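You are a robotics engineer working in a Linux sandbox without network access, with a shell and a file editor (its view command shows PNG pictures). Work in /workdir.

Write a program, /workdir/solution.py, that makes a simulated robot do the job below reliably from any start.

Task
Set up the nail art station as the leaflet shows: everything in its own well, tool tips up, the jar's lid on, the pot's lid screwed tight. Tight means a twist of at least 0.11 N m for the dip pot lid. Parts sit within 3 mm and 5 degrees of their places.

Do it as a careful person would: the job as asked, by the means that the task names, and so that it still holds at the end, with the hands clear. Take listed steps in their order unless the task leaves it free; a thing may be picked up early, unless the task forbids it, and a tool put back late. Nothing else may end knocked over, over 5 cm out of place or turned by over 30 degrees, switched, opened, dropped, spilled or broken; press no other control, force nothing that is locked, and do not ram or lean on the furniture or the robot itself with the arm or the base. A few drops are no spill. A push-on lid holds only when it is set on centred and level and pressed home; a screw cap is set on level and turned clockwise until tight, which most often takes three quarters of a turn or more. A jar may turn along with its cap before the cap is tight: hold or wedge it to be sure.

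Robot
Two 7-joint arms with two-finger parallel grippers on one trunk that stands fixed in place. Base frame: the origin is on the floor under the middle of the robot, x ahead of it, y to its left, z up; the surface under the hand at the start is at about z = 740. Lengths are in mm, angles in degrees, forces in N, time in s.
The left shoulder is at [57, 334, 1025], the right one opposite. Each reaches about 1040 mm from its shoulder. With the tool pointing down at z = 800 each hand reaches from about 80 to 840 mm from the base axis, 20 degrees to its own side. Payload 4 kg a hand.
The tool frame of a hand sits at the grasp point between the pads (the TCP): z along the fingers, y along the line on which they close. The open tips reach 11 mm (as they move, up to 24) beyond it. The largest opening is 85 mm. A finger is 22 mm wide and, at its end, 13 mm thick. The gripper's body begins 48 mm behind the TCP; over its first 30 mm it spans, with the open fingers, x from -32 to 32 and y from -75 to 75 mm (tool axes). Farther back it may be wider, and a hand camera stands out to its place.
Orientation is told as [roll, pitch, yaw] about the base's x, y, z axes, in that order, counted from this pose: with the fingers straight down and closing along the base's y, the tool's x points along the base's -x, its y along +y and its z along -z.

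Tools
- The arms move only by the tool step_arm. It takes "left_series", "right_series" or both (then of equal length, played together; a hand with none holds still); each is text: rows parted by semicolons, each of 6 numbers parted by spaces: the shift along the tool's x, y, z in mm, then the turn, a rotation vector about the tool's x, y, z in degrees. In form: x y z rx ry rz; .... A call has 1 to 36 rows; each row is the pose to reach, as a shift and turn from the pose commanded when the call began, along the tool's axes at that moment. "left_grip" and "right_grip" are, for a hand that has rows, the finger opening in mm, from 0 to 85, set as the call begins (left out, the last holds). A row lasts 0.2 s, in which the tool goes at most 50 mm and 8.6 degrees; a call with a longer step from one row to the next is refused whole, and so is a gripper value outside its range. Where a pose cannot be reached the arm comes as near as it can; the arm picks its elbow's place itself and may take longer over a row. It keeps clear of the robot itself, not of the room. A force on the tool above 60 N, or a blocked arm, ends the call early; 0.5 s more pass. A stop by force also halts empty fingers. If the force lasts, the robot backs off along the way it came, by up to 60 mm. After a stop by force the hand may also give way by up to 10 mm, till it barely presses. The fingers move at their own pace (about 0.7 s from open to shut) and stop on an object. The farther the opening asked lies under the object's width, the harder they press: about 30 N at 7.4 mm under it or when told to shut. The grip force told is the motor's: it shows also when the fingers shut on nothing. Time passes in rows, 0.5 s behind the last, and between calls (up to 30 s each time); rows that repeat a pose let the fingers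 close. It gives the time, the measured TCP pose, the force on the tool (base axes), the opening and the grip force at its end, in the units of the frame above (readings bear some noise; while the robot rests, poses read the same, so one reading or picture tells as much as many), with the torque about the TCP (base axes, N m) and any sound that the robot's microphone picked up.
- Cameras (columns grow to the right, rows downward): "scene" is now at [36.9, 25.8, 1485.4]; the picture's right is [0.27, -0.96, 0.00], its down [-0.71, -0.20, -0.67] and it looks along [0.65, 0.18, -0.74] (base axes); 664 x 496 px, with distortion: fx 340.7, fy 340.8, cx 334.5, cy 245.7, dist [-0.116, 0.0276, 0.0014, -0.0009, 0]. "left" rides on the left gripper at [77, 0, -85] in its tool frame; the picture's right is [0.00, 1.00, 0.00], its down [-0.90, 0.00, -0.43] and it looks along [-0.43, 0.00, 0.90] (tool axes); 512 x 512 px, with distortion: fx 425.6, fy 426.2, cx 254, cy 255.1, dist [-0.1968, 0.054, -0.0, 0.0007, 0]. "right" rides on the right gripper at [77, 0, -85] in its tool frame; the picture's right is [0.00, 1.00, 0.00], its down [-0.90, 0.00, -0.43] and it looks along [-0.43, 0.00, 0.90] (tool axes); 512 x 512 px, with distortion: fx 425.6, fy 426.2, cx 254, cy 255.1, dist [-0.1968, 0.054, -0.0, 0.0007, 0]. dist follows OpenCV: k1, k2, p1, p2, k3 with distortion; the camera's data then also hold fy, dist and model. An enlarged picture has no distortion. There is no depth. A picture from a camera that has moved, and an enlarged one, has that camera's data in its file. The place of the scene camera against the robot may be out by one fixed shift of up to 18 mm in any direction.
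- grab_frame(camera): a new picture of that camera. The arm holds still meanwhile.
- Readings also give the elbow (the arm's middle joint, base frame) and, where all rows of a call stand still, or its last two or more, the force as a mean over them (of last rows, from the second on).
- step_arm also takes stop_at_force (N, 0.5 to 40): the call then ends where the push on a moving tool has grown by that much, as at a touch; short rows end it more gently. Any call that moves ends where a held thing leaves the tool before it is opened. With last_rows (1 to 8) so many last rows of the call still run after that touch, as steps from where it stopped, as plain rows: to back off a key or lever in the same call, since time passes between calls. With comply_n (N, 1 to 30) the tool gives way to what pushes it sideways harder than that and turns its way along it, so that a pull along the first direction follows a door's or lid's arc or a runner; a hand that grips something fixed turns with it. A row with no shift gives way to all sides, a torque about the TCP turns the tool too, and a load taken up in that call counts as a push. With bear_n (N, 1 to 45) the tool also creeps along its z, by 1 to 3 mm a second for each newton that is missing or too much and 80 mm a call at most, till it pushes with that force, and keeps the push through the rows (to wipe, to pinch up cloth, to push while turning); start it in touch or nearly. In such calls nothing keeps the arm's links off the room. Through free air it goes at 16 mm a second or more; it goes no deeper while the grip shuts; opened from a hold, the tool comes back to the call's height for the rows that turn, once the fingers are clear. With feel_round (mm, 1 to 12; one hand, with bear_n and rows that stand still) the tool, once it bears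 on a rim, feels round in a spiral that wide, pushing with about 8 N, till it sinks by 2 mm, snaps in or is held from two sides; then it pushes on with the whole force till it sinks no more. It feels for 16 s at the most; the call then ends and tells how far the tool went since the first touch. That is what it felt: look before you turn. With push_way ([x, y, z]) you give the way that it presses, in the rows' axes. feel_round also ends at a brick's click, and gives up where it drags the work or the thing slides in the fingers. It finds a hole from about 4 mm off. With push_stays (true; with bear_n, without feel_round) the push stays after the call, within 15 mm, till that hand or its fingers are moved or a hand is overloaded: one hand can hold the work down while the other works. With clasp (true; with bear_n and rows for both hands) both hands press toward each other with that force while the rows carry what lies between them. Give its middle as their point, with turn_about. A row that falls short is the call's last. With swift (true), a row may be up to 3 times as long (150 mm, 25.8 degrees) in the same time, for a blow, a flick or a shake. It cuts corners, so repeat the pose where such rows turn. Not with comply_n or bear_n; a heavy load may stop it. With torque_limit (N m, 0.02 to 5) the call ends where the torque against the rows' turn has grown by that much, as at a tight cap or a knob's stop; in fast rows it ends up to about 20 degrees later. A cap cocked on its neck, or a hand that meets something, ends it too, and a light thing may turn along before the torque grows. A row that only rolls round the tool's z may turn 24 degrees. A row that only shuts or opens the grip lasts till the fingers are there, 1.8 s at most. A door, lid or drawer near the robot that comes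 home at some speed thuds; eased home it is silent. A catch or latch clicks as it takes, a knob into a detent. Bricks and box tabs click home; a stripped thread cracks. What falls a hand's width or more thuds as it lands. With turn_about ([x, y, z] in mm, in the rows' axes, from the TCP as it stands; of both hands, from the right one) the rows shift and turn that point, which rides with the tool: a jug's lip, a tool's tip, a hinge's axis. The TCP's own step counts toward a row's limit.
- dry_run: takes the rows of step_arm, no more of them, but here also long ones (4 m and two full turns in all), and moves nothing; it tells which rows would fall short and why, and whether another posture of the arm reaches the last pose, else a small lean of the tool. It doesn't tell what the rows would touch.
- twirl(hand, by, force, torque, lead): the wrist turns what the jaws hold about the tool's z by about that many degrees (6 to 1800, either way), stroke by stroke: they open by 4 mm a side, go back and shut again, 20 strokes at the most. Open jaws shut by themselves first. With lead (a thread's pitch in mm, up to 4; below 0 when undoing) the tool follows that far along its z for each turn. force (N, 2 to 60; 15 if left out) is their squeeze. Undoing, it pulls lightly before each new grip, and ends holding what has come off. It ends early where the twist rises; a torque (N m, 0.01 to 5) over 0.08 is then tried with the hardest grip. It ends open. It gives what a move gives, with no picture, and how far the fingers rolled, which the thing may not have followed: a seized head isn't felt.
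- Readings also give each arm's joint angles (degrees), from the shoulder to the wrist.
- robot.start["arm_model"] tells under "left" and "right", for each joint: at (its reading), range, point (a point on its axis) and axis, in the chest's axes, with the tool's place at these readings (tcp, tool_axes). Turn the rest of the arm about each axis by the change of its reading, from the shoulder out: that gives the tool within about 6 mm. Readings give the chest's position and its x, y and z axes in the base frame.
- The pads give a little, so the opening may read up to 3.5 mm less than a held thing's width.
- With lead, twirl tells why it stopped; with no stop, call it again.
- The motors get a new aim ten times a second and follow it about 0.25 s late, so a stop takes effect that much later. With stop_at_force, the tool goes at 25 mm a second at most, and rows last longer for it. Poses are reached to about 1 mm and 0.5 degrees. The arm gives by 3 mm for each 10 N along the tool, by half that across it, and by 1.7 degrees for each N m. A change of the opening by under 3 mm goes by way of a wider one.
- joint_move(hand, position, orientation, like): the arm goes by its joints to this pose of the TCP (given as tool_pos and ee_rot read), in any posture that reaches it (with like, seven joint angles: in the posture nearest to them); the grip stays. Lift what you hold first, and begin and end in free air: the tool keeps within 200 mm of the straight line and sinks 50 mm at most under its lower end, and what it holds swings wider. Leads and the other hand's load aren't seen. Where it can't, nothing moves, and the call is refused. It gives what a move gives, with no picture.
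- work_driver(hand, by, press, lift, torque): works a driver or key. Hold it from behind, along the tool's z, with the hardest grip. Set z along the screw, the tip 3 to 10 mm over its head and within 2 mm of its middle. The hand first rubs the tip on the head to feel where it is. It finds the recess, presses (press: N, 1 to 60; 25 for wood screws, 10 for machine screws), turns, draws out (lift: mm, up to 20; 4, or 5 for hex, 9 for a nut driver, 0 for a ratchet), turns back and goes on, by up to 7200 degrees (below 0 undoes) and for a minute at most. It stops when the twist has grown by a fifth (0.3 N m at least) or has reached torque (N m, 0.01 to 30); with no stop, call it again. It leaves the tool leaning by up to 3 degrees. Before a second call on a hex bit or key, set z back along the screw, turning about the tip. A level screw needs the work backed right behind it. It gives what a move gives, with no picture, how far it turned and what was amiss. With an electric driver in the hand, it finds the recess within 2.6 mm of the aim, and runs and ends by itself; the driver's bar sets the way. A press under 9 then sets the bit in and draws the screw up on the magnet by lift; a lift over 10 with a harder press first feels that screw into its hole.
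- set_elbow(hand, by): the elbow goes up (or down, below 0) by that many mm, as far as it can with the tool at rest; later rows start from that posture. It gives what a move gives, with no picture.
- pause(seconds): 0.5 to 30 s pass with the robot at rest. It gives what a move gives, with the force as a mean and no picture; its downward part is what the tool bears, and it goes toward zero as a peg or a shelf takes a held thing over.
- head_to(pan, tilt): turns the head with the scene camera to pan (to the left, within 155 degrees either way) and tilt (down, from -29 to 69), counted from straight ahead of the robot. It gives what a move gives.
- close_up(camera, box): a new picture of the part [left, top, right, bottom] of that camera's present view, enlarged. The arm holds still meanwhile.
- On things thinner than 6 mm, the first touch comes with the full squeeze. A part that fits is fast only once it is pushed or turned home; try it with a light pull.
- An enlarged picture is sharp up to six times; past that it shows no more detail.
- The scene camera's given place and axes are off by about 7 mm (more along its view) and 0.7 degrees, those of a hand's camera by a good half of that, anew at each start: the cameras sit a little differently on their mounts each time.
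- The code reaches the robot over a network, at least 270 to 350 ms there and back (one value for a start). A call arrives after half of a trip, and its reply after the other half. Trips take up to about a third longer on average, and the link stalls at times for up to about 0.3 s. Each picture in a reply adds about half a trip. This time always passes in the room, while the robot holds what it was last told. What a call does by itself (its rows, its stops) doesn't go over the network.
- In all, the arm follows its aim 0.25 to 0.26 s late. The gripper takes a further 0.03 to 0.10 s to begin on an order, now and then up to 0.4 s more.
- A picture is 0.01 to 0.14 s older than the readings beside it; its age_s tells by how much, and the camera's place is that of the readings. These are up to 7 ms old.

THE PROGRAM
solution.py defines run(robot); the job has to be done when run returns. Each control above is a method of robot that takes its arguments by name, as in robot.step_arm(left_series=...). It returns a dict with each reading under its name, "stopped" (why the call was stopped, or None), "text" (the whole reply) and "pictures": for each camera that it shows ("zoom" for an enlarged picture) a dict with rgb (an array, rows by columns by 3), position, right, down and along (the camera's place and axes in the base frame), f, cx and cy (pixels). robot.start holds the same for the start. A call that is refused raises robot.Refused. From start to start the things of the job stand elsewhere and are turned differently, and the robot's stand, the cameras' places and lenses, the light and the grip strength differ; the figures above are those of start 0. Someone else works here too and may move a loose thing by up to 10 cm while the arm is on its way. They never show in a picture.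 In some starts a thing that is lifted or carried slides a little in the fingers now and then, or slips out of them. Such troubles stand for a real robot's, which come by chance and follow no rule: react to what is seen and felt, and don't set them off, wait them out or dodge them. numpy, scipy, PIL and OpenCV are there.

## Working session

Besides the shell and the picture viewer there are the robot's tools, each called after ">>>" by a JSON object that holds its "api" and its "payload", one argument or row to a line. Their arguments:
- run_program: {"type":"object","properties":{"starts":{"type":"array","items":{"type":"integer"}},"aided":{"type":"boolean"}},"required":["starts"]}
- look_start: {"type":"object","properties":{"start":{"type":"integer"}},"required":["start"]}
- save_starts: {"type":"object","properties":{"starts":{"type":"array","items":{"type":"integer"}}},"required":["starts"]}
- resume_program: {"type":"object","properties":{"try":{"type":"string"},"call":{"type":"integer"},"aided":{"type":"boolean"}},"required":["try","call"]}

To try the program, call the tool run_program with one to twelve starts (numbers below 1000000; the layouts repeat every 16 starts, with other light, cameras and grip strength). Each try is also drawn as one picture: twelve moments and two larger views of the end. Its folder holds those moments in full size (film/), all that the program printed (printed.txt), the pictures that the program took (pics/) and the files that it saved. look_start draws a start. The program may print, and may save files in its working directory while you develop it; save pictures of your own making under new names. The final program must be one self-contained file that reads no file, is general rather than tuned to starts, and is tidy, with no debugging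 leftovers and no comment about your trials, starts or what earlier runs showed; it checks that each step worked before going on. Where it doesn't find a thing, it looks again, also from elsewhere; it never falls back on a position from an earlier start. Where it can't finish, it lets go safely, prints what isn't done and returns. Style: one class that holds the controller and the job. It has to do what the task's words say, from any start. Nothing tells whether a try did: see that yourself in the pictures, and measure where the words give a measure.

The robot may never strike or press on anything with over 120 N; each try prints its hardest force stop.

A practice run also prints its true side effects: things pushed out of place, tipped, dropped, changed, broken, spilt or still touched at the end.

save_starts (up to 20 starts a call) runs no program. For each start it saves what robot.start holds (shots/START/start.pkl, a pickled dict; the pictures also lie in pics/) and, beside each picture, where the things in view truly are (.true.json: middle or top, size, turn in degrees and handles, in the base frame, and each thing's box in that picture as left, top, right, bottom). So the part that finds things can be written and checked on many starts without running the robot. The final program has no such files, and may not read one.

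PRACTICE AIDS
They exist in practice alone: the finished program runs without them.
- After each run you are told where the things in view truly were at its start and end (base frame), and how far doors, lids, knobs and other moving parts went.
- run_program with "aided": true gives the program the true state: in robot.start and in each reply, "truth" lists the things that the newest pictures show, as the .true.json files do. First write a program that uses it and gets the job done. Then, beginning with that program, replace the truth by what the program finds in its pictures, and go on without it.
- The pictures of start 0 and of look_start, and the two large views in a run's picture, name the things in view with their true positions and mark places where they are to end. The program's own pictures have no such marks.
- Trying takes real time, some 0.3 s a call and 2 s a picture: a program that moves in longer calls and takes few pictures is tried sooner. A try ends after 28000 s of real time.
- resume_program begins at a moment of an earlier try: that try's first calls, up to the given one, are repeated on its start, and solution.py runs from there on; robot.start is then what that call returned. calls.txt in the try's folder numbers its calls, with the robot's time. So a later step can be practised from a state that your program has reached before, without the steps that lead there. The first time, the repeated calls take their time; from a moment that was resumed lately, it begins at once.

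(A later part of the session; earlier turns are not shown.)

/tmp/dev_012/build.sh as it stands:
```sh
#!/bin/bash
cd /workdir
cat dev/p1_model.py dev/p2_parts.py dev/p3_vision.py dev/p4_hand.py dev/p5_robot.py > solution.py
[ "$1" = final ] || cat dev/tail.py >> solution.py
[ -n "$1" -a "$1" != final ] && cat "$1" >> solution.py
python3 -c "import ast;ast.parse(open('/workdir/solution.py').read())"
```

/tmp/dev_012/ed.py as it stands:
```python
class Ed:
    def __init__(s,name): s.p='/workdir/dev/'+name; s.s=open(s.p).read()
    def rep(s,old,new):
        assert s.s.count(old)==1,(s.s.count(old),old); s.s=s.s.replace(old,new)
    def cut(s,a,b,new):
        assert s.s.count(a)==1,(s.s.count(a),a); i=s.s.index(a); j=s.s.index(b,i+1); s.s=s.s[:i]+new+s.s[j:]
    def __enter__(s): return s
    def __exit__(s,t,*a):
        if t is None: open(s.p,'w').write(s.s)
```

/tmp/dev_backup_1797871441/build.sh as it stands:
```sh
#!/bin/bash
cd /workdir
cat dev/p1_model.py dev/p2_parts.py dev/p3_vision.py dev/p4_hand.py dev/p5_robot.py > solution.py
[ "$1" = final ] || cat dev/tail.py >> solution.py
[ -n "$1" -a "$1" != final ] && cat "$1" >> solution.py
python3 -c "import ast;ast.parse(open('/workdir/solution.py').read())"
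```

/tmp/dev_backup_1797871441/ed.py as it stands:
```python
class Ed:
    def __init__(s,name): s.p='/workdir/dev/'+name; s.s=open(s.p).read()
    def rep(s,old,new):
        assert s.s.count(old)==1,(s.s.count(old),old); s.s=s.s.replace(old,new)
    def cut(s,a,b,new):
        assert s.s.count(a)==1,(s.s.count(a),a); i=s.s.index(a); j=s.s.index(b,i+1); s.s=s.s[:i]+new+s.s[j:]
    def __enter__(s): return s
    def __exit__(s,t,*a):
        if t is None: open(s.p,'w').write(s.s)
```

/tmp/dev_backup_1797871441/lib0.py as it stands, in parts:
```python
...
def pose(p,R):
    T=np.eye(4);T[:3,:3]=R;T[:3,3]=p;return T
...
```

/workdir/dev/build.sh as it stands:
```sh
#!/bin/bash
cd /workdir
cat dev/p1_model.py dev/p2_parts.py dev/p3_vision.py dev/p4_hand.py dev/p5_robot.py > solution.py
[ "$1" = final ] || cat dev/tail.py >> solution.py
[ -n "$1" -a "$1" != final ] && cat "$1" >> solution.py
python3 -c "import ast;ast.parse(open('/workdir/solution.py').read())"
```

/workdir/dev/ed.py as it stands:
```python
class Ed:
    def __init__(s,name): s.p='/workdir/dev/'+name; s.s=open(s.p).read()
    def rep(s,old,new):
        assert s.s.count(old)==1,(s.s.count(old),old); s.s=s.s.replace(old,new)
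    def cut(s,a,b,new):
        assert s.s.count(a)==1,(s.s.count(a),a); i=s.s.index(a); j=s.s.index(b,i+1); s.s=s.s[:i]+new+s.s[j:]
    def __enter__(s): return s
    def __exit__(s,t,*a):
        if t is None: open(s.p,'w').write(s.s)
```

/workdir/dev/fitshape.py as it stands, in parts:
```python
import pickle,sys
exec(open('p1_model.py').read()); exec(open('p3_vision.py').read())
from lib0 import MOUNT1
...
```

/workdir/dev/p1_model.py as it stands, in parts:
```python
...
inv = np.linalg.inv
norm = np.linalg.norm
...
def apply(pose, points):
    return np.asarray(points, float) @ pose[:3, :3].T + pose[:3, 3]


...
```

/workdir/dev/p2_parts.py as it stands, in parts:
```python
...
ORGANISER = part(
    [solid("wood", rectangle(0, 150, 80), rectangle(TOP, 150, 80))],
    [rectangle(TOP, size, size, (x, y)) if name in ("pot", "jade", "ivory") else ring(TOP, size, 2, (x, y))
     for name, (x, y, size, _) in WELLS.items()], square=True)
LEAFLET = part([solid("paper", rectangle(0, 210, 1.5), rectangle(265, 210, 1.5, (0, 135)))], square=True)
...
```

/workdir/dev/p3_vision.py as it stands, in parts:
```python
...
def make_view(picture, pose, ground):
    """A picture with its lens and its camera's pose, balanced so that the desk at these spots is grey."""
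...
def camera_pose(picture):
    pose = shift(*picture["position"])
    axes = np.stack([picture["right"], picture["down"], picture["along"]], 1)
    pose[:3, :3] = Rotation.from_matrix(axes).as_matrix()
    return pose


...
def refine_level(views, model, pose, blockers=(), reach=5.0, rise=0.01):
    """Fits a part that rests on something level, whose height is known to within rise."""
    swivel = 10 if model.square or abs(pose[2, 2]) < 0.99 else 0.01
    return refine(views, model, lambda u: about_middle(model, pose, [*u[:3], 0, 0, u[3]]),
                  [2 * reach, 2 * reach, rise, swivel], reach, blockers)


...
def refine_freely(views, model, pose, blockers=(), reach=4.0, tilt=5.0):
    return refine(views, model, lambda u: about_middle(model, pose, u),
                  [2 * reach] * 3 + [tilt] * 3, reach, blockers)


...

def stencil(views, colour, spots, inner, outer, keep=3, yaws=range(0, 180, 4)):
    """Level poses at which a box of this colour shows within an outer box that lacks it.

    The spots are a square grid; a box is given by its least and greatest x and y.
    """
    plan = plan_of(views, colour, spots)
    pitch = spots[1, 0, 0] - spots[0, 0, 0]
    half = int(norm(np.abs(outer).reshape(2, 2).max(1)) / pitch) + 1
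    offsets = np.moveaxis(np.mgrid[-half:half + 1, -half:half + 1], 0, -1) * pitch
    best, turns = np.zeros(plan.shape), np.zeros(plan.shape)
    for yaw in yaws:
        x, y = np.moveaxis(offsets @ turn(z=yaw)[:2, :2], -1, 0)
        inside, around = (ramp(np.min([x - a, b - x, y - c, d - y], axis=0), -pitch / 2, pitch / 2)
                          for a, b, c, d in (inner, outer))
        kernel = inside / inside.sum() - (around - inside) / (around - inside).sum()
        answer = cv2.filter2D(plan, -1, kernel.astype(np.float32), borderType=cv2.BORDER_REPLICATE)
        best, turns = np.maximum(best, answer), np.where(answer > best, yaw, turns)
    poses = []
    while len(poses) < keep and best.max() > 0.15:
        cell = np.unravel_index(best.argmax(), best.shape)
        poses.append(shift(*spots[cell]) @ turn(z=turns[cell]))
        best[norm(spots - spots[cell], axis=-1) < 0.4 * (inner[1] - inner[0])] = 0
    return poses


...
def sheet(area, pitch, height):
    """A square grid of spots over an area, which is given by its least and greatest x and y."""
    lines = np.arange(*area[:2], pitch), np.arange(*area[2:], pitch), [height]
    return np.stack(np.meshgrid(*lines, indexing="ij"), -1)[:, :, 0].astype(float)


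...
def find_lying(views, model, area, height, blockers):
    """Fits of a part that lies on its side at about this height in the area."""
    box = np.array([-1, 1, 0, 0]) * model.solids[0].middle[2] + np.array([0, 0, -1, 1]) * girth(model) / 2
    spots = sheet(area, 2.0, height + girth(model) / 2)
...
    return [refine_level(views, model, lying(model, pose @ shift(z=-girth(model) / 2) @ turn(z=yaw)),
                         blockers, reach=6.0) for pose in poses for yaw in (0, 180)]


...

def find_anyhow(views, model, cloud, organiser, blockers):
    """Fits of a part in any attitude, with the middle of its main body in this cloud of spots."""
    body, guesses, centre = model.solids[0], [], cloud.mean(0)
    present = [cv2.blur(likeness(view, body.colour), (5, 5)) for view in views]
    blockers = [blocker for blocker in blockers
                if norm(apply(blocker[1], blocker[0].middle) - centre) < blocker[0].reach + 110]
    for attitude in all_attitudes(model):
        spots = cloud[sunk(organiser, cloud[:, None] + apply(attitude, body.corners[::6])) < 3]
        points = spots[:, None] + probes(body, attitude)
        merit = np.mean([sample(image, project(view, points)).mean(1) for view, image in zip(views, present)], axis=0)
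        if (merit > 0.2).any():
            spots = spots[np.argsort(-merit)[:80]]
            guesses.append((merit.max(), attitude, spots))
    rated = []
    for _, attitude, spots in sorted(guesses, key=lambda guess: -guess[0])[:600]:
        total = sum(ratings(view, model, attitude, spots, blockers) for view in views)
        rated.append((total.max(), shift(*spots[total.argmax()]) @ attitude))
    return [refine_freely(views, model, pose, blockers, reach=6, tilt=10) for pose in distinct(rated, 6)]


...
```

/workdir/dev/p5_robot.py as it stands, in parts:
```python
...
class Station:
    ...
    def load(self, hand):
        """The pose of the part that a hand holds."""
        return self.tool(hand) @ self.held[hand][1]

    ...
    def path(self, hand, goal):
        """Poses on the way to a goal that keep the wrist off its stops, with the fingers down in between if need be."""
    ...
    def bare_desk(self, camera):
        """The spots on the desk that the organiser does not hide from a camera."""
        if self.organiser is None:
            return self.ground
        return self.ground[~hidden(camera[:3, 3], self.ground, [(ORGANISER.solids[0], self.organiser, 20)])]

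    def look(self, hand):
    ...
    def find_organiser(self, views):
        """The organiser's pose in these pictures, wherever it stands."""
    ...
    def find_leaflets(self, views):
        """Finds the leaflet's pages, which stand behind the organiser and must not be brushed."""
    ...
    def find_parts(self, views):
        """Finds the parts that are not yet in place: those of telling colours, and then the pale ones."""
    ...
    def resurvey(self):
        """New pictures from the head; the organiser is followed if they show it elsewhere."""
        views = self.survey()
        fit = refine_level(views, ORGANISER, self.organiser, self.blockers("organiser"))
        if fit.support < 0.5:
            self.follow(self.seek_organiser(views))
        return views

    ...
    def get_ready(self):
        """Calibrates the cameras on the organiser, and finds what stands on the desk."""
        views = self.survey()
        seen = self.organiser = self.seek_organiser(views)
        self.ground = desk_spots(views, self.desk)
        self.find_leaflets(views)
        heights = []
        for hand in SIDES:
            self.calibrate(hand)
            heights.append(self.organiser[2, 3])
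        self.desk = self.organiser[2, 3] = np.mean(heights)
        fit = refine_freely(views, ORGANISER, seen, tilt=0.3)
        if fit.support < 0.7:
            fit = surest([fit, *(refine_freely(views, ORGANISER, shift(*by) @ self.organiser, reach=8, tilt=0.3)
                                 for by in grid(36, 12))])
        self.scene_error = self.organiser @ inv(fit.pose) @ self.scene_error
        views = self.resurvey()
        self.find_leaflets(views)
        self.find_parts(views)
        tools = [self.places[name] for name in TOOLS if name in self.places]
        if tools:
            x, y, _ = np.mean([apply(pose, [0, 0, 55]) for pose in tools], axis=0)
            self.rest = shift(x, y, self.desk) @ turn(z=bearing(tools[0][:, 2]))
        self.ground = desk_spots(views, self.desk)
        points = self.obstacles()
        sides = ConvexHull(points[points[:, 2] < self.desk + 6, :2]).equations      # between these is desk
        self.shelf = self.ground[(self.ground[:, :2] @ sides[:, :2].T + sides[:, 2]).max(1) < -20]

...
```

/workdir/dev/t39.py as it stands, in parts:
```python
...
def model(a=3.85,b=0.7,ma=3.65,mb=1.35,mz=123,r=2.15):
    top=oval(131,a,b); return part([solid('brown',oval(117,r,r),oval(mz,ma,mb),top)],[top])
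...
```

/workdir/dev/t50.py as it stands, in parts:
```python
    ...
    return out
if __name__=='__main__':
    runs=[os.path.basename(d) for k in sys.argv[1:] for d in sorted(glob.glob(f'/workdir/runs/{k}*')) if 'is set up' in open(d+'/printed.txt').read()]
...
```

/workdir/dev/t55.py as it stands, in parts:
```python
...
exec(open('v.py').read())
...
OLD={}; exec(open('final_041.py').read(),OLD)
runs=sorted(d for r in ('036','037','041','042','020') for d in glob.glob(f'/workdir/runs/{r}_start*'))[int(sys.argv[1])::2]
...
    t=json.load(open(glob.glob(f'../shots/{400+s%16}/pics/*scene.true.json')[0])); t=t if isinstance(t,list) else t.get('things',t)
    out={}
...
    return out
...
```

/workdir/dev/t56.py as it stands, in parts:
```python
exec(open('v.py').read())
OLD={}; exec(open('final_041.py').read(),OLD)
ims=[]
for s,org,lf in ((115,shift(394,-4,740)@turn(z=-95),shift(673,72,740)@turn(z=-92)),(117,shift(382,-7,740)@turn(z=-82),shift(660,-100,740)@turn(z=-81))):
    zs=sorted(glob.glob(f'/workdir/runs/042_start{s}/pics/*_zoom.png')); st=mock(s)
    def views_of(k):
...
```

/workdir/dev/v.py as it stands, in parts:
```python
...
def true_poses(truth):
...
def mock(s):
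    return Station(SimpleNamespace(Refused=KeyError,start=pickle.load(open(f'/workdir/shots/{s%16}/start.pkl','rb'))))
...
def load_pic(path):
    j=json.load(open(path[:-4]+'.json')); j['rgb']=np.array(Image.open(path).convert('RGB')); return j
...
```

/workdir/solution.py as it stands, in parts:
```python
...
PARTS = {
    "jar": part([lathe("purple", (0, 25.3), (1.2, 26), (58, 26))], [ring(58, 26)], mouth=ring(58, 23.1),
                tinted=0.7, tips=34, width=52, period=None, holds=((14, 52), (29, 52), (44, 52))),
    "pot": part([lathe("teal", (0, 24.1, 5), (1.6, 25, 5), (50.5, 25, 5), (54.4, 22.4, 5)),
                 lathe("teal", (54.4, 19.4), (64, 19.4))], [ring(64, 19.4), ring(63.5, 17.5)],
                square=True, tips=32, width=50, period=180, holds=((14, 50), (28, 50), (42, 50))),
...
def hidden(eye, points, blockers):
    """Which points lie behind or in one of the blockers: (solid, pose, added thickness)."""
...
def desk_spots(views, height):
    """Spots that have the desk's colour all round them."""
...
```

View /tmp/a.png

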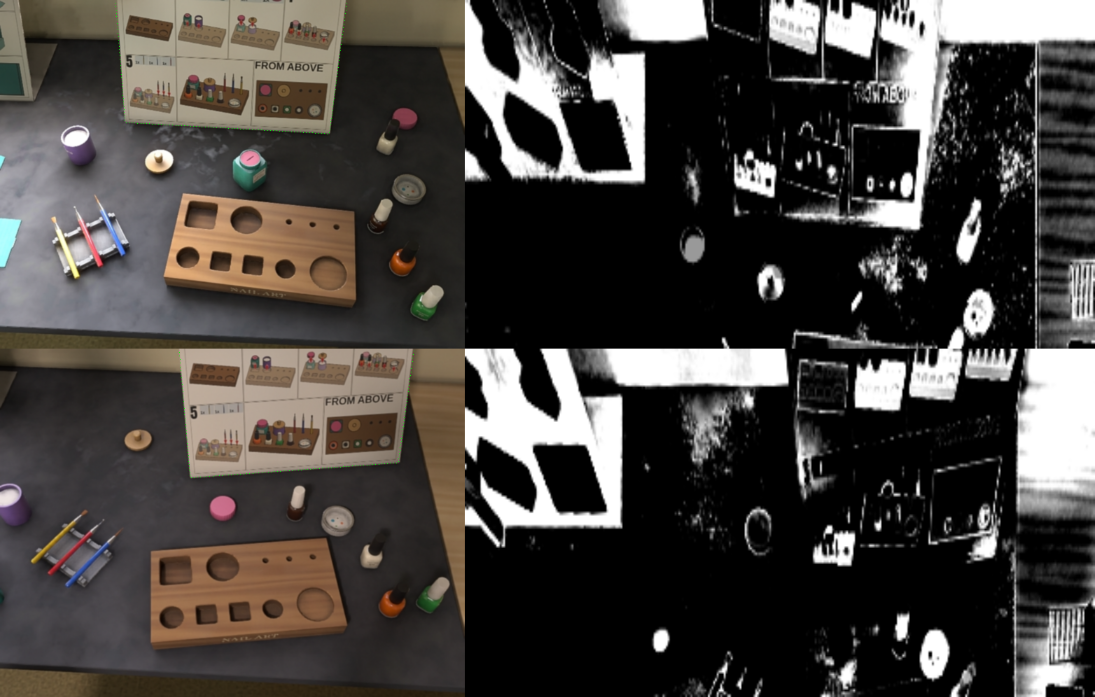

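```bash
cd /workdir/dev; python3 - <<'E'
from ed import Ed
with Ed('p3_vision.py') as e:
    e.rep("borderType=cv2.BORDER_REPLICATE)","borderType=border)")
    e.rep("def stencil(views, colour, spots, inner, outer, keep=3, yaws=range(0, 180, 4)):","def stencil(views, colour, spots, inner, outer, keep=3, yaws=range(0, 180, 4), border=cv2.BORDER_CONSTANT):")
    e.rep("""    poses = stencil(views, model.solids[0].colour, spots, box, box + [-10, 10, -7, 7], keep=6)
""","""    poses = stencil(views, model.solids[0].colour, spots, box, box + [-10, 10, -7, 7], keep=6,
                    border=cv2.BORDER_REPLICATE)        # a patch that the area cuts off is no stripe
""")
E
cat > t57.py <<'E'
import sys,os
os.environ['OMP_NUM_THREADS']=os.environ['OPENBLAS_NUM_THREADS']='1'
exec(open('v.py').read())
cv2.setNumThreads(1)
LEAF={0:(847,-15),1:(757,147),2:(842,66),3:(673,72),4:(772,173),5:(663,-101),6:(818,87),7:(735,-2),8:(825,23),9:(760,135),10:(783,127),11:(749,-70),12:(801,134),13:(831,-137),14:(866,65),15:(822,-2)}
RUNS=sorted(d for r in ('036','037','041','042','020') for d in glob.glob(f'/workdir/runs/{r}_start*'))
def truth(s):
    out={}
    for k in range(400+s%16,600,16):
        t=json.load(open(glob.glob(f'../shots/{k}/pics/*scene.true.json')[0])); t=t if isinstance(t,list) else t.get('things',t)
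        out.update(true_poses(t))
    return out
def setup(d):
    s=int(d.split('start')[1]); zs=sorted(glob.glob(d+'/pics/*_zoom.png'))[:6]; T=truth(s); st=mock(s); st.desk=740
    def views_of(k):
        if k and not(len(zs)==6 and int(zs[5].split('/')[-1][:3])<70): k=0
        out=[]
        for p in zs[k:k+3]:
            j=load_pic(p); pose=st.scene_error@camera_pose(j); out.append(make_view(j,pose,st.bare_desk(pose)))
        return out
    c='/tmp/c_'+d.split('/')[-1]+'.pkl'; v=views_of(0)
    if not os.path.exists(c):
        seen=st.find_organiser(v); pickle.dump((seen,refine_freely(v,ORGANISER,seen,tilt=0.3).pose),open(c,'wb'))
    seen,fit=pickle.load(open(c,'rb')); st.organiser=seen
    return s,st,T,v,views_of,T['organiser']@inv(fit)
if __name__=='__main__':
  for d in RUNS[int(sys.argv[1])::2]:
    s,st,T,v,views_of,err=setup(d); st.organiser=T['organiser']
    for w in v: w.pose=err@w.pose
    area=(apply(st.organiser,ORGANISER.corners)[:,0].max(),1000,-540,900); t=time.time()
    ps=stencil(v,'paper',sheet(area,4,740),(-210,210,0,36),(-240,240,-24,36),keep=4,yaws=range(-120,-59,3))
    fits=[refine_level(v,LEAFLET,p,reach=12) for p in ps]
    print(d[14:].replace('_start','/'),*['%s%d,%d:%.2f/%.2f'%('*'*int(norm(f.pose[:2,3]-LEAF[s%16])<12),*f.pose[:2,3],f.score,f.support) for f in fits if f.pose[1,3]<560 and f.support>0.4],flush=True)
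E
(python3 t57.py 0 > /tmp/r0.txt 2>&1 &) ; (python3 t57.py 1 > /tmp/r1.txt 2>&1 &); sleep 5; for i in $(seq 110); do pgrep -f t57.py >/dev/null || break; sleep 5; done; cat /tmp/r0.txt /tmp/r1.txt | wc -l; echo "missed:"; cat /tmp/r0.txt /tmp/r1.txt | grep -v '\*'; echo true; cat /tmp/r?.txt | grep -o '\*[^ ]*' | cut -d: -f2 | sort | head -8 | tr '\n' ' '; echo; echo false; cat /tmp/r?.txt | grep '\*' | grep -oE ' [0-9]+,[^ ]*' | sort -t/ -k2 -r | head -20 | tr '\n' ' '
```

```text
56
missed:
020/91 750,-86:0.45/0.56
041/106 792,89:0.86/0.95 827,-71:0.35/0.42 753,258:0.38/0.42
042/122 791,89:0.93/1.00 752,261:0.35/0.40
042/124 802,149:0.56/0.67 819,318:0.37/0.42
true
0.65/0.93 0.66/0.89 0.70/0.92 0.72/0.92 0.73/0.89 0.75/1.00 0.76/0.94 0.78/1.00 
false
 948,343:0.61/0.78  946,342:0.31/0.75  872,145:0.44/0.62  870,145:0.53/0.61  811,21:0.49/0.60  809,22:0.47/0.59  944,-359:0.48/0.57  855,227:0.46/0.57  824,184:0.48/0.57  739,308:0.44/0.55  745,89:0.37/0.52  744,86:0.35/0.52  881,233:0.44/0.51  787,352:0.44/0.51  881,242:0.44/0.50  874,164:0.41/0.50  873,163:0.40/0.50  871,163:0.43/0.50  787,352:0.43/0.50  853,-308:0.46/0.49 
```

```bash
cd /workdir/dev; python3 - <<'E'
from ed import Ed
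with Ed('p5_robot.py') as e:
    e.rep('''        """The spots on the desk that the organiser does not hide from a camera."""
        if self.organiser is None:
            return self.ground
        return self.ground[~hidden(camera[:3, 3], self.ground, [(ORGANISER.solids[0], self.organiser, 20)])]
''','''        """The spots on the desk that neither the organiser nor a leaflet hides from a camera."""
        if self.organiser is None:
            return self.ground
        things = [(ORGANISER.solids[0], self.organiser, 20), *((LEAFLET.solids[0], pose, 20) for pose in self.leaflets)]
        return self.ground[~hidden(camera[:3, 3], self.ground, things)]
''')
    e.rep("""        self.scene_error = self.organiser @ inv(fit.pose) @ self.scene_error
        views = self.resurvey()
        self.find_leaflets(views)
        self.find_parts(views)
""","""        correction = self.organiser @ inv(fit.pose)
        self.scene_error = correction @ self.scene_error
        for view in views:
            view.pose = correction @ view.pose
        self.find_leaflets(views)
        views = self.resurvey()
        self.find_parts(views)
""")
E
cat > t58.py <<'E'
import sys
a=sys.argv[:]; __name__='x'; exec(open('t57.py').read())
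old=a[1]=='old'
if old:
    OLD={}; exec(open('final_041.py').read(),OLD); Station=OLD['Station']
runs=RUNS[int(a[2])::2] if len(a)==3 else [d for d in RUNS if d[14:].replace('_start','/') in a[3:]][int(a[2])::2]
for d in runs:
    s,st,T,v,views_of,err=setup(d); st.ground=desk_spots(v,740); st.organiser=T['organiser']; st.scene_error=err
    if not old:
        for w in v: w.pose=err@w.pose
        st.find_leaflets(v)
    v=views_of(3)
    if old: st.find_leaflets(v)
    st.find_parts(v); bad=[]
    for n in PARTS:
        if n not in st.places: bad.append(n+':none')
        else:
            e=norm((apply(st.places[n],[0,0,PARTS[n].height/2])-apply(T[n],[0,0,PARTS[n].height/2]))[:2])
            if e>10: bad.append('%s:%d'%(n,e))
    L=dict(LEAF); L[10]=(791,89)
    print(d[14:].replace('_start','/'),'leaf%d'%min([999]+[norm(l[:2,3]-L[s%16]) for l in st.leaflets]),*bad,flush=True)
E
(python3 t58.py new 0 > /tmp/n0.txt 2>&1 &) ; python3 t58.py new 1 > /tmp/n1.txt 2>&1; while pgrep -f "t58.py new 0" >/dev/null; do sleep 5; done; cat /tmp/n0.txt /tmp/n1.txt | wc -l
```

```text
Still running in the background as job /tmp/bash_jobs.1000/b12908d6ff96 (pid 10781).
```

```bash
cd /workdir/dev; cat /tmp/n0.txt /tmp/n1.txt | wc -l; cat /tmp/n0.txt /tmp/n1.txt | grep -vE 'leaf[0-9]$'; B=$(cat /tmp/n0.txt /tmp/n1.txt | grep ':' | cut -d' ' -f1); (python3 t58.py old 0 $B > /tmp/o0.txt 2>&1 &); python3 t58.py old 1 $B > /tmp/o1.txt 2>&1; while pgrep -f "python3 t58.py old [0] " >/dev/null; do sleep 3; done; echo OLD; cat /tmp/o0.txt /tmp/o1.txt
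```

```text
56
020/91 leaf16
042/124 leaf15
036/438 leaf0 flat brush:29
036/598 leaf0 saucer:none
037/582 leaf0 striping brush:39
042/118 leaf1 striping brush:39
OLD
036/438 leaf0 flat brush:none
037/582 leaf0 striping brush:39
036/598 leaf0 saucer:none
042/118 leaf1 striping brush:39
```

```bash
cd /workdir/dev; ./build.sh final; python3 lint.py; cp ../solution.py final_043.py; diff final_041.py final_043.py | grep -c '^[<>]'
```

```text
unused def __init__
no doc: ['evidence', '__init__', 'clear_height']
long: [] 1934
26
```

>>> {"api": "run_program", "payload": {
  "starts": [127,128,129,130,131,132,133,134,135,137,138,152]
}}

```text
start 127: the program ran to its end; ended at 884 s after 376 calls; force stops 0; side effects: none; picture: runs/043_start127/film.png
truly, at the start (base frame, mm): desk organiser middle [508.0, -1.0, 757.0], turned -94.0 degrees; amber polish bottle middle [690.0, -89.0, 778.0], turned -85.0 degrees; ivory polish bottle middle [529.0, -218.0, 778.0], turned 102.0 degrees; jade polish bottle middle [542.0, -361.0, 778.0], turned 149.0 degrees; cocoa polish bottle middle [371.0, 41.0, 778.0], turned -107.0 degrees; mixing saucer middle [617.0, -271.0, 749.0], turned -124.0 degrees; dip pot middle [624.0, 238.0, 772.0], turned 35.0 degrees; wipes jar middle [643.0, 325.0, 769.0], turned -36.0 degrees; wipes jar lid middle [679.0, -4.0, 755.0], turned 8.0 degrees; marbling tool middle [472.0, 248.0, 758.0], turned -98.0 degrees; striping brush middle [469.0, 208.0, 758.0], turned -98.0 degrees; flat brush middle [476.0, 288.0, 758.0], turned -98.0 degrees; dip pot lid middle [411.0, -224.0, 747.0], turned 134.0 degrees; brush rest middle [460.0, 250.0, 749.0], turned -98.0 degrees; teal mailer right inner wall middle [493.0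, 454.0, 741.0], turned to -0.0 degrees (shut 90.0, open 0.0)
truly, at the end (base frame, mm): desk organiser middle [508.0, -1.0, 757.0], turned -94.0 degrees; amber polish bottle middle [475.0, 120.0, 794.0], turned -74.0 degrees; ivory polish bottle middle [471.0, 67.0, 794.0], turned 175.0 degrees; jade polish bottle middle [467.0, 14.0, 794.0], turned -93.0 degrees; cocoa polish bottle middle [464.0, -37.0, 794.0], turned -110.0 degrees; mixing saucer middle [462.0, -105.0, 776.0], turned -94.0 degrees; dip pot middle [554.0, 106.0, 784.0], turned -93.0 degrees; wipes jar middle [550.0, 28.0, 783.0], turned -99.0 degrees; wipes jar lid middle [550.0, 27.0, 820.0], turned 18.0 degrees; marbling tool middle [550.0, -43.0, 813.0], turned -123.0 degrees; striping brush middle [548.0, -83.0, 816.0], turned -109.0 degrees; flat brush middle [545.0, -123.0, 811.0], turned -94.0 degrees; dip pot lid middle [554.0, 106.0, 814.0], turned -3.0 degrees; wrist rest middle [433.0, -570.0, 757.0], turned -92.0 degrees; teal mailer right outer wall middle [493.0, 515.0, 741.0], turned to -0.0 degrees (shut 90.0, open 0.0); teal mailer right front ear middle [415.0, 524.0, 741.0], turned to -0.0 degrees (shut 90.0, open 0.0)
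truly, parts that move: teal mailer right inner wall turns from 90 (shut) to 0 (open) degrees: -0 at the start, -0 to -0 on the way, -0 at the end; teal mailer right outer wall turns from 90 (shut) to 0 (open) degrees: -0 at the start, -0 to -0 on the way, -0 at the end; teal mailer right front ear turns from 90 (shut) to 0 (open) degrees: -0 at the start, -0 to -0 on the way, -0 at the end; teal mailer right lid wing turns from 90 (shut) to 0 (open) degrees: 0 at the start, 0 to 0 on the way, 0 at the end; teal mailer right wall top turns from 90 (shut) to 0 (open) degrees: -0 at the start, -0 to -0 on the way, -0 at the end
The station is set up.

start 128: the program ran to its end; ended at 906 s after 366 calls; force stops 0; side effects: none; picture: runs/043_start128/film.png
truly, at the start (base frame, mm): desk organiser middle [557.0, 99.0, 757.0], turned -100.0 degrees; amber polish bottle middle [722.0, -94.0, 778.0], turned -38.0 degrees; ivory polish bottle middle [535.0, -231.0, 778.0], turned 176.0 degrees; jade polish bottle middle [463.0, -185.0, 778.0], turned -52.0 degrees; cocoa polish bottle middle [477.0, -115.0, 778.0], turned 53.0 degrees; mixing saucer middle [598.0, -145.0, 749.0], turned 79.0 degrees; dip pot middle [745.0, 239.0, 772.0], turned 168.0 degrees; wipes jar middle [694.0, 526.0, 769.0], turned 154.0 degrees; wipes jar lid middle [743.0, 114.0, 755.0], turned -135.0 degrees; marbling tool middle [618.0, 350.0, 758.0], turned -98.0 degrees; striping brush middle [615.0, 310.0, 758.0], turned -98.0 degrees; flat brush middle [622.0, 390.0, 758.0], turned -98.0 degrees; dip pot lid middle [704.0, -206.0, 747.0], turned 166.0 degrees; pleated filter middle [598.0, -415.0, 750.0], turned -94.0 degrees; brush rest middle [606.0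, 352.0, 749.0], turned -98.0 degrees; wrist rest middle [483.0, -470.0, 757.0], turned -92.0 degrees
truly, at the end (base frame, mm): desk organiser middle [557.0, 99.0, 757.0], turned -100.0 degrees; amber polish bottle middle [538.0, 223.0, 794.0], turned -4.0 degrees; ivory polish bottle middle [527.0, 170.0, 794.0], turned 170.0 degrees; jade polish bottle middle [518.0, 119.0, 794.0], turned -10.0 degrees; cocoa polish bottle middle [508.0, 67.0, 794.0], turned 58.0 degrees; mixing saucer middle [498.0, 0.0, 776.0], turned -100.0 degrees; dip pot middle [617.0, 199.0, 784.0], turned 80.0 degrees; wipes jar middle [602.0, 124.0, 783.0], turned 129.0 degrees; wipes jar lid middle [601.0, 124.0, 820.0], turned -130.0 degrees; marbling tool middle [594.0, 52.0, 813.0], turned -101.0 degrees; striping brush middle [587.0, 12.0, 816.0], turned -116.0 degrees; flat brush middle [579.0, -27.0, 811.0], turned -101.0 degrees; dip pot lid middle [617.0, 199.0, 814.0], turned 22.0 degrees; wrist rest middle [483.0, -470.0, 757.0], turned -92.0 degrees; teal mailer right front ear middle [465.0, 624.0, 741.0], turned to -0.0 degrees (shut 90.0, open 0.0); teal mailer right inner wall middle [543.0, 555.0, 741.0], turned to -0.0 degrees (shut 90.0, open 0.0)
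truly, parts that move: teal mailer right front ear turns from 90 (shut) to 0 (open) degrees: -0 at the start, -0 to -0 on the way, -0 at the end; teal mailer right inner wall turns from 90 (shut) to 0 (open) degrees: -0 at the start, -0 to -0 on the way, -0 at the end; teal mailer right wall top turns from 90 (shut) to 0 (open) degrees: -0 at the start, -0 to -0 on the way, -0 at the end; teal mailer right lid wing turns from 90 (shut) to 0 (open) degrees: 0 at the start, 0 to 0 on the way, 0 at the end; teal mailer right back ear turns from 90 (shut) to 0 (open) degrees: 0 at the start, 0 to 0 on the way, 0 at the end
The station is set up.

start 129: the program ran to its end; ended at 796 s after 342 calls; force stops 0; side effects: none; picture: runs/043_start129/film.png
truly, at the start (base frame, mm): desk organiser middle [459.0, 52.0, 757.0], turned -85.0 degrees; amber polish bottle middle [448.0, -176.0, 778.0], turned -53.0 degrees; ivory polish bottle middle [623.0, -73.0, 778.0], turned 147.0 degrees; jade polish bottle middle [334.0, -141.0, 778.0], turned -125.0 degrees; cocoa polish bottle middle [631.0, -165.0, 778.0], turned 76.0 degrees; mixing saucer middle [582.0, -281.0, 749.0], turned 25.0 degrees; dip pot middle [626.0, 231.0, 772.0], turned 42.0 degrees; wipes jar middle [347.0, 449.0, 769.0], turned -177.0 degrees; wipes jar lid middle [559.0, 383.0, 755.0], turned 81.0 degrees; marbling tool middle [442.0, 321.0, 758.0], turned -74.0 degrees; striping brush middle [456.0, 283.0, 758.0], turned -74.0 degrees; flat brush middle [429.0, 359.0, 758.0], turned -74.0 degrees; dip pot lid middle [378.0, -253.0, 747.0], turned 118.0 degrees; brush rest middle [430.0, 318.0, 749.0], turned -74.0 degrees; teal mailer right inner wall middle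 [443.0, 505.0, 741.0], turned to -0.0 degrees (shut 90.0, open 0.0); teal mailer right wall top middle [443.0, 535.0, 741.0], turned to -0.0 degrees (shut 90.0, open 0.0)
truly, at the end (base frame, mm): desk organiser middle [459.0, 52.0, 757.0], turned -85.0 degrees; amber polish bottle middle [407.0, 165.0, 794.0], turned -33.0 degrees; ivory polish bottle middle [412.0, 112.0, 794.0], turned -175.0 degrees; jade polish bottle middle [416.0, 60.0, 794.0], turned -85.0 degrees; cocoa polish bottle middle [421.0, 9.0, 794.0], turned 126.0 degrees; mixing saucer middle [428.0, -59.0, 776.0], turned -86.0 degrees; dip pot middle [488.0, 164.0, 784.0], turned -84.0 degrees; wipes jar middle [497.0, 87.0, 783.0], turned 157.0 degrees; wipes jar lid middle [496.0, 86.0, 820.0], turned 72.0 degrees; marbling tool middle [507.0, 16.0, 813.0], turned -115.0 degrees; striping brush middle [511.0, -25.0, 816.0], turned -115.0 degrees; flat brush middle [514.0, -64.0, 811.0], turned -85.0 degrees; dip pot lid middle [488.0, 164.0, 814.0], turned -9.0 degrees; wrist rest middle [383.0, -520.0, 757.0], turned -92.0 degrees; pleated filter middle [498.0, -580.0, 750.0], turned -85.0 degrees; teal mailer right outer wall middle [443.0, 566.0, 741.0], turned to -0.0 degrees (shut 90.0, open 0.0)
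truly, parts that move: teal mailer right inner wall turns from 90 (shut) to 0 (open) degrees: -0 at the start, -0 to -0 on the way, -0 at the end; teal mailer right wall top turns from 90 (shut) to 0 (open) degrees: -0 at the start, -0 to -0 on the way, -0 at the end; teal mailer right outer wall turns from 90 (shut) to 0 (open) degrees: -0 at the start, -0 to -0 on the way, -0 at the end; teal mailer right front ear turns from 90 (shut) to 0 (open) degrees: -0 at the start, -0 to -0 on the way, -0 at the end
The station is set up.

start 130: the program ran to its end; ended at 821 s after 332 calls; force stops 0; side effects: none; picture: runs/043_start130/film.png
truly, at the start (base frame, mm): desk organiser middle [504.0, 9.0, 757.0], turned -91.0 degrees; amber polish bottle middle [755.0, -181.0, 778.0], turned -176.0 degrees; ivory polish bottle middle [531.0, -251.0, 778.0], turned -155.0 degrees; jade polish bottle middle [716.0, -257.0, 778.0], turned 152.0 degrees; cocoa polish bottle middle [528.0, -191.0, 778.0], turned -170.0 degrees; mixing saucer middle [708.0, -59.0, 749.0], turned -42.0 degrees; dip pot middle [654.0, 153.0, 772.0], turned -94.0 degrees; wipes jar middle [676.0, 407.0, 769.0], turned -99.0 degrees; wipes jar lid middle [511.0, 414.0, 755.0], turned 14.0 degrees; marbling tool middle [582.0, 293.0, 758.0], turned -57.0 degrees; striping brush middle [607.0, 261.0, 758.0], turned -57.0 degrees; flat brush middle [559.0, 326.0, 758.0], turned -57.0 degrees; dip pot lid middle [452.0, -235.0, 747.0], turned 98.0 degrees; brush rest middle [572.0, 287.0, 749.0], turned -57.0 degrees
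truly, at the end (base frame, mm): desk organiser middle [504.0, 9.0, 757.0], turned -91.0 degrees; amber polish bottle middle [464.0, 127.0, 794.0], turned -118.0 degrees; ivory polish bottle middle [464.0, 74.0, 794.0], turned -90.0 degrees; jade polish bottle middle [464.0, 22.0, 794.0], turned -91.0 degrees; cocoa polish bottle middle [463.0, -30.0, 794.0], turned 159.0 degrees; mixing saucer middle [464.0, -99.0, 776.0], turned -91.0 degrees; dip pot middle [546.0, 118.0, 784.0], turned -91.0 degrees; wipes jar middle [545.0, 41.0, 783.0], turned -129.0 degrees; wipes jar lid middle [545.0, 41.0, 820.0], turned -16.0 degrees; marbling tool middle [549.0, -32.0, 813.0], turned -91.0 degrees; striping brush middle [549.0, -72.0, 816.0], turned -107.0 degrees; flat brush middle [547.0, -112.0, 811.0], turned -91.0 degrees; dip pot lid middle [546.0, 118.0, 814.0], turned -37.0 degrees; wrist rest middle [483.0, -520.0, 757.0], turned -92.0 degrees; teal mailer right front ear middle [465.0, 574.0, 741.0], turned to -0.0 degrees (shut 90.0, open 0.0); teal mailer right outer wall middle [543.0, 566.0, 741.0], turned to -0.0 degrees (shut 90.0, open 0.0)
truly, parts that move: teal mailer right front ear turns from 90 (shut) to 0 (open) degrees: -0 at the start, -0 to -0 on the way, -0 at the end; teal mailer right outer wall turns from 90 (shut) to 0 (open) degrees: -0 at the start, -0 to -0 on the way, -0 at the end; teal mailer right wall top turns from 90 (shut) to 0 (open) degrees: -0 at the start, -0 to -0 on the way, -0 at the end; teal mailer right inner wall turns from 90 (shut) to 0 (open) degrees: -0 at the start, -0 to -0 on the way, -0 at the end; teal mailer right back ear turns from 90 (shut) to 0 (open) degrees: 0 at the start, 0 to 0 on the way, 0 at the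 end; teal mailer right lid wing turns from 90 (shut) to 0 (open) degrees: 0 at the start, 0 to 0 on the way, 0 at the end
The station is set up.

start 131: the program ran to its end; ended at 842 s after 335 calls; force stops 0; side effects: none; picture: runs/043_start131/film.png
truly, at the start (base frame, mm): desk organiser middle [394.0, -4.0, 757.0], turned -95.0 degrees; amber polish bottle middle [377.0, -233.0, 778.0], turned -26.0 degrees; ivory polish bottle middle [632.0, -244.0, 778.0], turned 57.0 degrees; jade polish bottle middle [304.0, -255.0, 778.0], turned -116.0 degrees; cocoa polish bottle middle [452.0, -204.0, 778.0], turned -144.0 degrees; mixing saucer middle [528.0, -270.0, 749.0], turned 107.0 degrees; dip pot middle [547.0, 21.0, 772.0], turned 134.0 degrees; wipes jar middle [592.0, 351.0, 769.0], turned -135.0 degrees; wipes jar lid middle [575.0, 196.0, 755.0], turned -127.0 degrees; marbling tool middle [405.0, 296.0, 758.0], turned -58.0 degrees; striping brush middle [429.0, 264.0, 758.0], turned -58.0 degrees; flat brush middle [382.0, 329.0, 758.0], turned -58.0 degrees; dip pot lid middle [707.0, -293.0, 747.0], turned 179.0 degrees; brush rest middle [395.0, 289.0, 749.0], turned -58.0 degrees; station leaflet middle [766.0, 69.0, 873.0], turned -92.0 degrees; pleated filter middle [448.0, -515.0, 750.0], turned -94.0 degrees
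truly, at the end (base frame, mm): desk organiser middle [394.0, -4.0, 757.0], turned -95.0 degrees; amber polish bottle middle [363.0, 117.0, 794.0], turned -1.0 degrees; ivory polish bottle middle [359.0, 64.0, 794.0], turned 175.0 degrees; jade polish bottle middle [354.0, 12.0, 794.0], turned 176.0 degrees; cocoa polish bottle middle [349.0, -40.0, 794.0], turned -133.0 degrees; mixing saucer middle [346.0, -107.0, 776.0], turned -95.0 degrees; dip pot middle [444.0, 103.0, 784.0], turned 85.0 degrees; wipes jar middle [437.0, 24.0, 783.0], turned -171.0 degrees; wipes jar lid middle [436.0, 24.0, 820.0], turned -137.0 degrees; marbling tool middle [436.0, -47.0, 813.0], turned -126.0 degrees; striping brush middle [433.0, -87.0, 816.0], turned -109.0 degrees; flat brush middle [429.0, -127.0, 811.0], turned -95.0 degrees; dip pot lid middle [444.0, 103.0, 814.0], turned 85.0 degrees; pleated filter middle [448.0, -515.0, 750.0], turned -94.0 degrees; teal mailer right back ear middle [471.0, 524.0, 741.0], turned to 0.0 degrees (shut 90.0, open 0.0); pleated filter middle [448.0, -630.0, 750.0], turned -85.0 degrees
truly, parts that move: teal mailer right back ear turns from 90 (shut) to 0 (open) degrees: 0 at the start, 0 to 0 on the way, 0 at the end; teal mailer back wall turns from 90 (shut) to 0 (open) degrees: -0 at the start, -0 to -0 on the way, -0 at the end; teal mailer right outer wall turns from 90 (shut) to 0 (open) degrees: -0 at the start, -0 to -0 on the way, -0 at the end; teal mailer right lid wing turns from 90 (shut) to 0 (open) degrees: 0 at the start, 0 to 0 on the way, 0 at the end; teal mailer right inner wall turns from 90 (shut) to 0 (open) degrees: -0 at the start, -0 to -0 on the way, -0 at the end; teal mailer right wall top turns from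 90 (shut) to 0 (open) degrees: -0 at the start, -0 to -0 on the way, -0 at the end
Could not put away (jar lid) - it was moved
The station is set up.

start 132: the program ran to its end; ended at 853 s after 345 calls; force stops 0; side effects: none; picture: runs/043_start132/film.png
truly, at the start (base frame, mm): desk organiser middle [443.0, 171.0, 757.0], turned -91.0 degrees; amber polish bottle middle [534.0, -34.0, 778.0], turned -23.0 degrees; ivory polish bottle middle [591.0, 233.0, 778.0], turned -29.0 degrees; jade polish bottle middle [490.0, -189.0, 778.0], turned 67.0 degrees; cocoa polish bottle middle [361.0, -179.0, 778.0], turned 176.0 degrees; mixing saucer middle [574.0, -146.0, 749.0], turned 36.0 degrees; dip pot middle [547.0, 513.0, 772.0], turned 9.0 degrees; wipes jar middle [697.0, 423.0, 769.0], turned 165.0 degrees; wipes jar lid middle [591.0, 45.0, 755.0], turned 27.0 degrees; marbling tool middle [505.0, 407.0, 758.0], turned -73.0 degrees; striping brush middle [520.0, 369.0, 758.0], turned -73.0 degrees; flat brush middle [492.0, 445.0, 758.0], turned -73.0 degrees; dip pot lid middle [611.0, 166.0, 747.0], turned 162.0 degrees; brush rest middle [494.0, 403.0, 749.0], turned -73.0 degrees; teal mailer right inner wall middle [443.0, 605.0, 741.0], turned to -0.0 degrees (shut 90.0, open 0.0); teal mailer right wall top middle [443.0, 635.0, 741.0], turned to -0.0 degrees (shut 90.0, open 0.0)
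truly, at the end (base frame, mm): desk organiser middle [443.0, 171.0, 757.0], turned -91.0 degrees; amber polish bottle middle [405.0, 290.0, 794.0], turned -24.0 degrees; ivory polish bottle middle [403.0, 236.0, 794.0], turned -91.0 degrees; jade polish bottle middle [401.0, 184.0, 794.0], turned 88.0 degrees; cocoa polish bottle middle [400.0, 132.0, 794.0], turned -140.0 degrees; mixing saucer middle [401.0, 64.0, 776.0], turned -91.0 degrees; dip pot middle [485.0, 280.0, 784.0], turned -92.0 degrees; wipes jar middle [484.0, 201.0, 783.0], turned 157.0 degrees; wipes jar lid middle [484.0, 202.0, 820.0], turned 57.0 degrees; marbling tool middle [486.0, 130.0, 813.0], turned -119.0 degrees; striping brush middle [485.0, 90.0, 816.0], turned -107.0 degrees; flat brush middle [485.0, 50.0, 811.0], turned -92.0 degrees; dip pot lid middle [485.0, 280.0, 814.0], turned 26.0 degrees; dust collector case middle [433.0, -670.0, 780.0], turned -90.0 degrees; teal mailer right inner wall middle [443.0, 605.0, 741.0], turned to -0.0 degrees (shut 90.0, open 0.0); teal mailer right wall top middle [443.0, 635.0, 741.0], turned to -0.0 degrees (shut 90.0, open 0.0)
truly, parts that move: teal mailer right inner wall turns from 90 (shut) to 0 (open) degrees: -0 at the start, -0 to -0 on the way, -0 at the end; teal mailer right wall top turns from 90 (shut) to 0 (open) degrees: -0 at the start, -0 to -0 on the way, -0 at the end; teal mailer right outer wall turns from 90 (shut) to 0 (open) degrees: -0 at the start, -0 to -0 on the way, -0 at the end; teal mailer right lid wing turns from 90 (shut) to 0 (open) degrees: 0 at the start, 0 to 0 on the way, 0 at the end; teal mailer right back ear turns from 90 (shut) to 0 (open) degrees: 0 at the start, 0 to 0 on the way, 0 at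 the end
Could not put away (jar) - it was moved
The station is set up.

start 133: the program ran to its end; ended at 861 s after 338 calls; force stops 0; side effects: none; picture: runs/043_start133/film.png
truly, at the start (base frame, mm): desk organiser middle [382.0, -7.0, 757.0], turned -82.0 degrees; amber polish bottle middle [372.0, -246.0, 778.0], turned 5.0 degrees; ivory polish bottle middle [459.0, -223.0, 778.0], turned -91.0 degrees; jade polish bottle middle [383.0, -309.0, 778.0], turned 145.0 degrees; cocoa polish bottle middle [551.0, -95.0, 778.0], turned 157.0 degrees; mixing saucer middle [535.0, -171.0, 749.0], turned 105.0 degrees; dip pot middle [355.0, 418.0, 772.0], turned -51.0 degrees; wipes jar middle [525.0, 417.0, 769.0], turned 57.0 degrees; wipes jar lid middle [716.0, 223.0, 755.0], turned 53.0 degrees; marbling tool middle [452.0, 284.0, 758.0], turned -121.0 degrees; striping brush middle [434.0, 249.0, 758.0], turned -121.0 degrees; flat brush middle [471.0, 320.0, 758.0], turned -121.0 degrees; dip pot lid middle [555.0, 39.0, 747.0], turned -154.0 degrees; brush rest middle [442.0, 291.0, 749.0], turned -121.0 degrees; station leaflet middle [753.0, -86.0, 873.0], turned -81.0 degrees; teal mailer right inner wall middle [393.0, 505.0, 741.0], turned to -0.0 degrees (shut 90.0, open 0.0)
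truly, at the end (base frame, mm): desk organiser middle [382.0, -7.0, 757.0], turned -82.0 degrees; amber polish bottle middle [324.0, 103.0, 794.0], turned 43.0 degrees; ivory polish bottle middle [332.0, 52.0, 794.0], turned 10.0 degrees; jade polish bottle middle [338.0, 0.0, 794.0], turned -172.0 degrees; cocoa polish bottle middle [346.0, -52.0, 794.0], turned 160.0 degrees; mixing saucer middle [358.0, -119.0, 776.0], turned -82.0 degrees; dip pot middle [406.0, 108.0, 784.0], turned -81.0 degrees; wipes jar middle [417.0, 30.0, 783.0], turned 19.0 degrees; wipes jar lid middle [416.0, 30.0, 820.0], turned 46.0 degrees; marbling tool middle [432.0, -40.0, 813.0], turned -82.0 degrees; striping brush middle [438.0, -79.0, 816.0], turned -95.0 degrees; flat brush middle [443.0, -119.0, 811.0], turned -82.0 degrees; dip pot lid middle [406.0, 108.0, 814.0], turned -21.0 degrees; pleated filter middle [448.0, -580.0, 750.0], turned -85.0 degrees; teal mailer right back ear middle [471.0, 574.0, 741.0], turned to 0.0 degrees (shut 90.0, open 0.0); teal mailer right outer wall middle [393.0, 565.0, 741.0], turned to -0.0 degrees (shut 90.0, open 0.0)
truly, parts that move: teal mailer right inner wall turns from 90 (shut) to 0 (open) degrees: -0 at the start, -0 to -0 on the way, -0 at the end; teal mailer right back ear turns from 90 (shut) to 0 (open) degrees: 0 at the start, 0 to 0 on the way, 0 at the end; teal mailer right outer wall turns from 90 (shut) to 0 (open) degrees: -0 at the start, -0 to -0 on the way, -0 at the end; teal mailer right wall top turns from 90 (shut) to 0 (open) degrees: -0 at the start, -0 to -0 on the way, -0 at the end; teal mailer right lid wing turns from 90 (shut) to 0 (open) degrees: 0 at the start, 0 to 0 on the way, 0 at the end
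Could not put away (pot lid) - it is not where it was
The station is set up.

start 134: the program ran to its end; ended at 871 s after 370 calls; force stops 0; side effects: none; picture: runs/043_start134/film.png
truly, at the start (base frame, mm): desk organiser middle [498.0, 90.0, 757.0], turned -90.0 degrees; amber polish bottle middle [373.0, 14.0, 778.0], turned 39.0 degrees; ivory polish bottle middle [668.0, -253.0, 778.0], turned -107.0 degrees; jade polish bottle middle [659.0, -21.0, 778.0], turned -57.0 degrees; cocoa polish bottle middle [714.0, 40.0, 778.0], turned -97.0 degrees; mixing saucer middle [678.0, -145.0, 749.0], turned -104.0 degrees; dip pot middle [709.0, 231.0, 772.0], turned -23.0 degrees; wipes jar middle [676.0, 404.0, 769.0], turned 134.0 degrees; wipes jar lid middle [672.0, 119.0, 755.0], turned 22.0 degrees; marbling tool middle [503.0, 392.0, 758.0], turned -99.0 degrees; striping brush middle [500.0, 352.0, 758.0], turned -99.0 degrees; flat brush middle [508.0, 431.0, 758.0], turned -99.0 degrees; dip pot lid middle [509.0, -211.0, 747.0], turned 158.0 degrees; brush rest middle [492.0, 394.0, 749.0], turned -99.0 degrees; teal mailer right inner wall middle [493.0, 554.0, 741.0], turned to -0.0 degrees (shut 90.0, open 0.0); teal mailer right wall top middle [493.0, 585.0, 741.0], turned to -0.0 degrees (shut 90.0, open 0.0)
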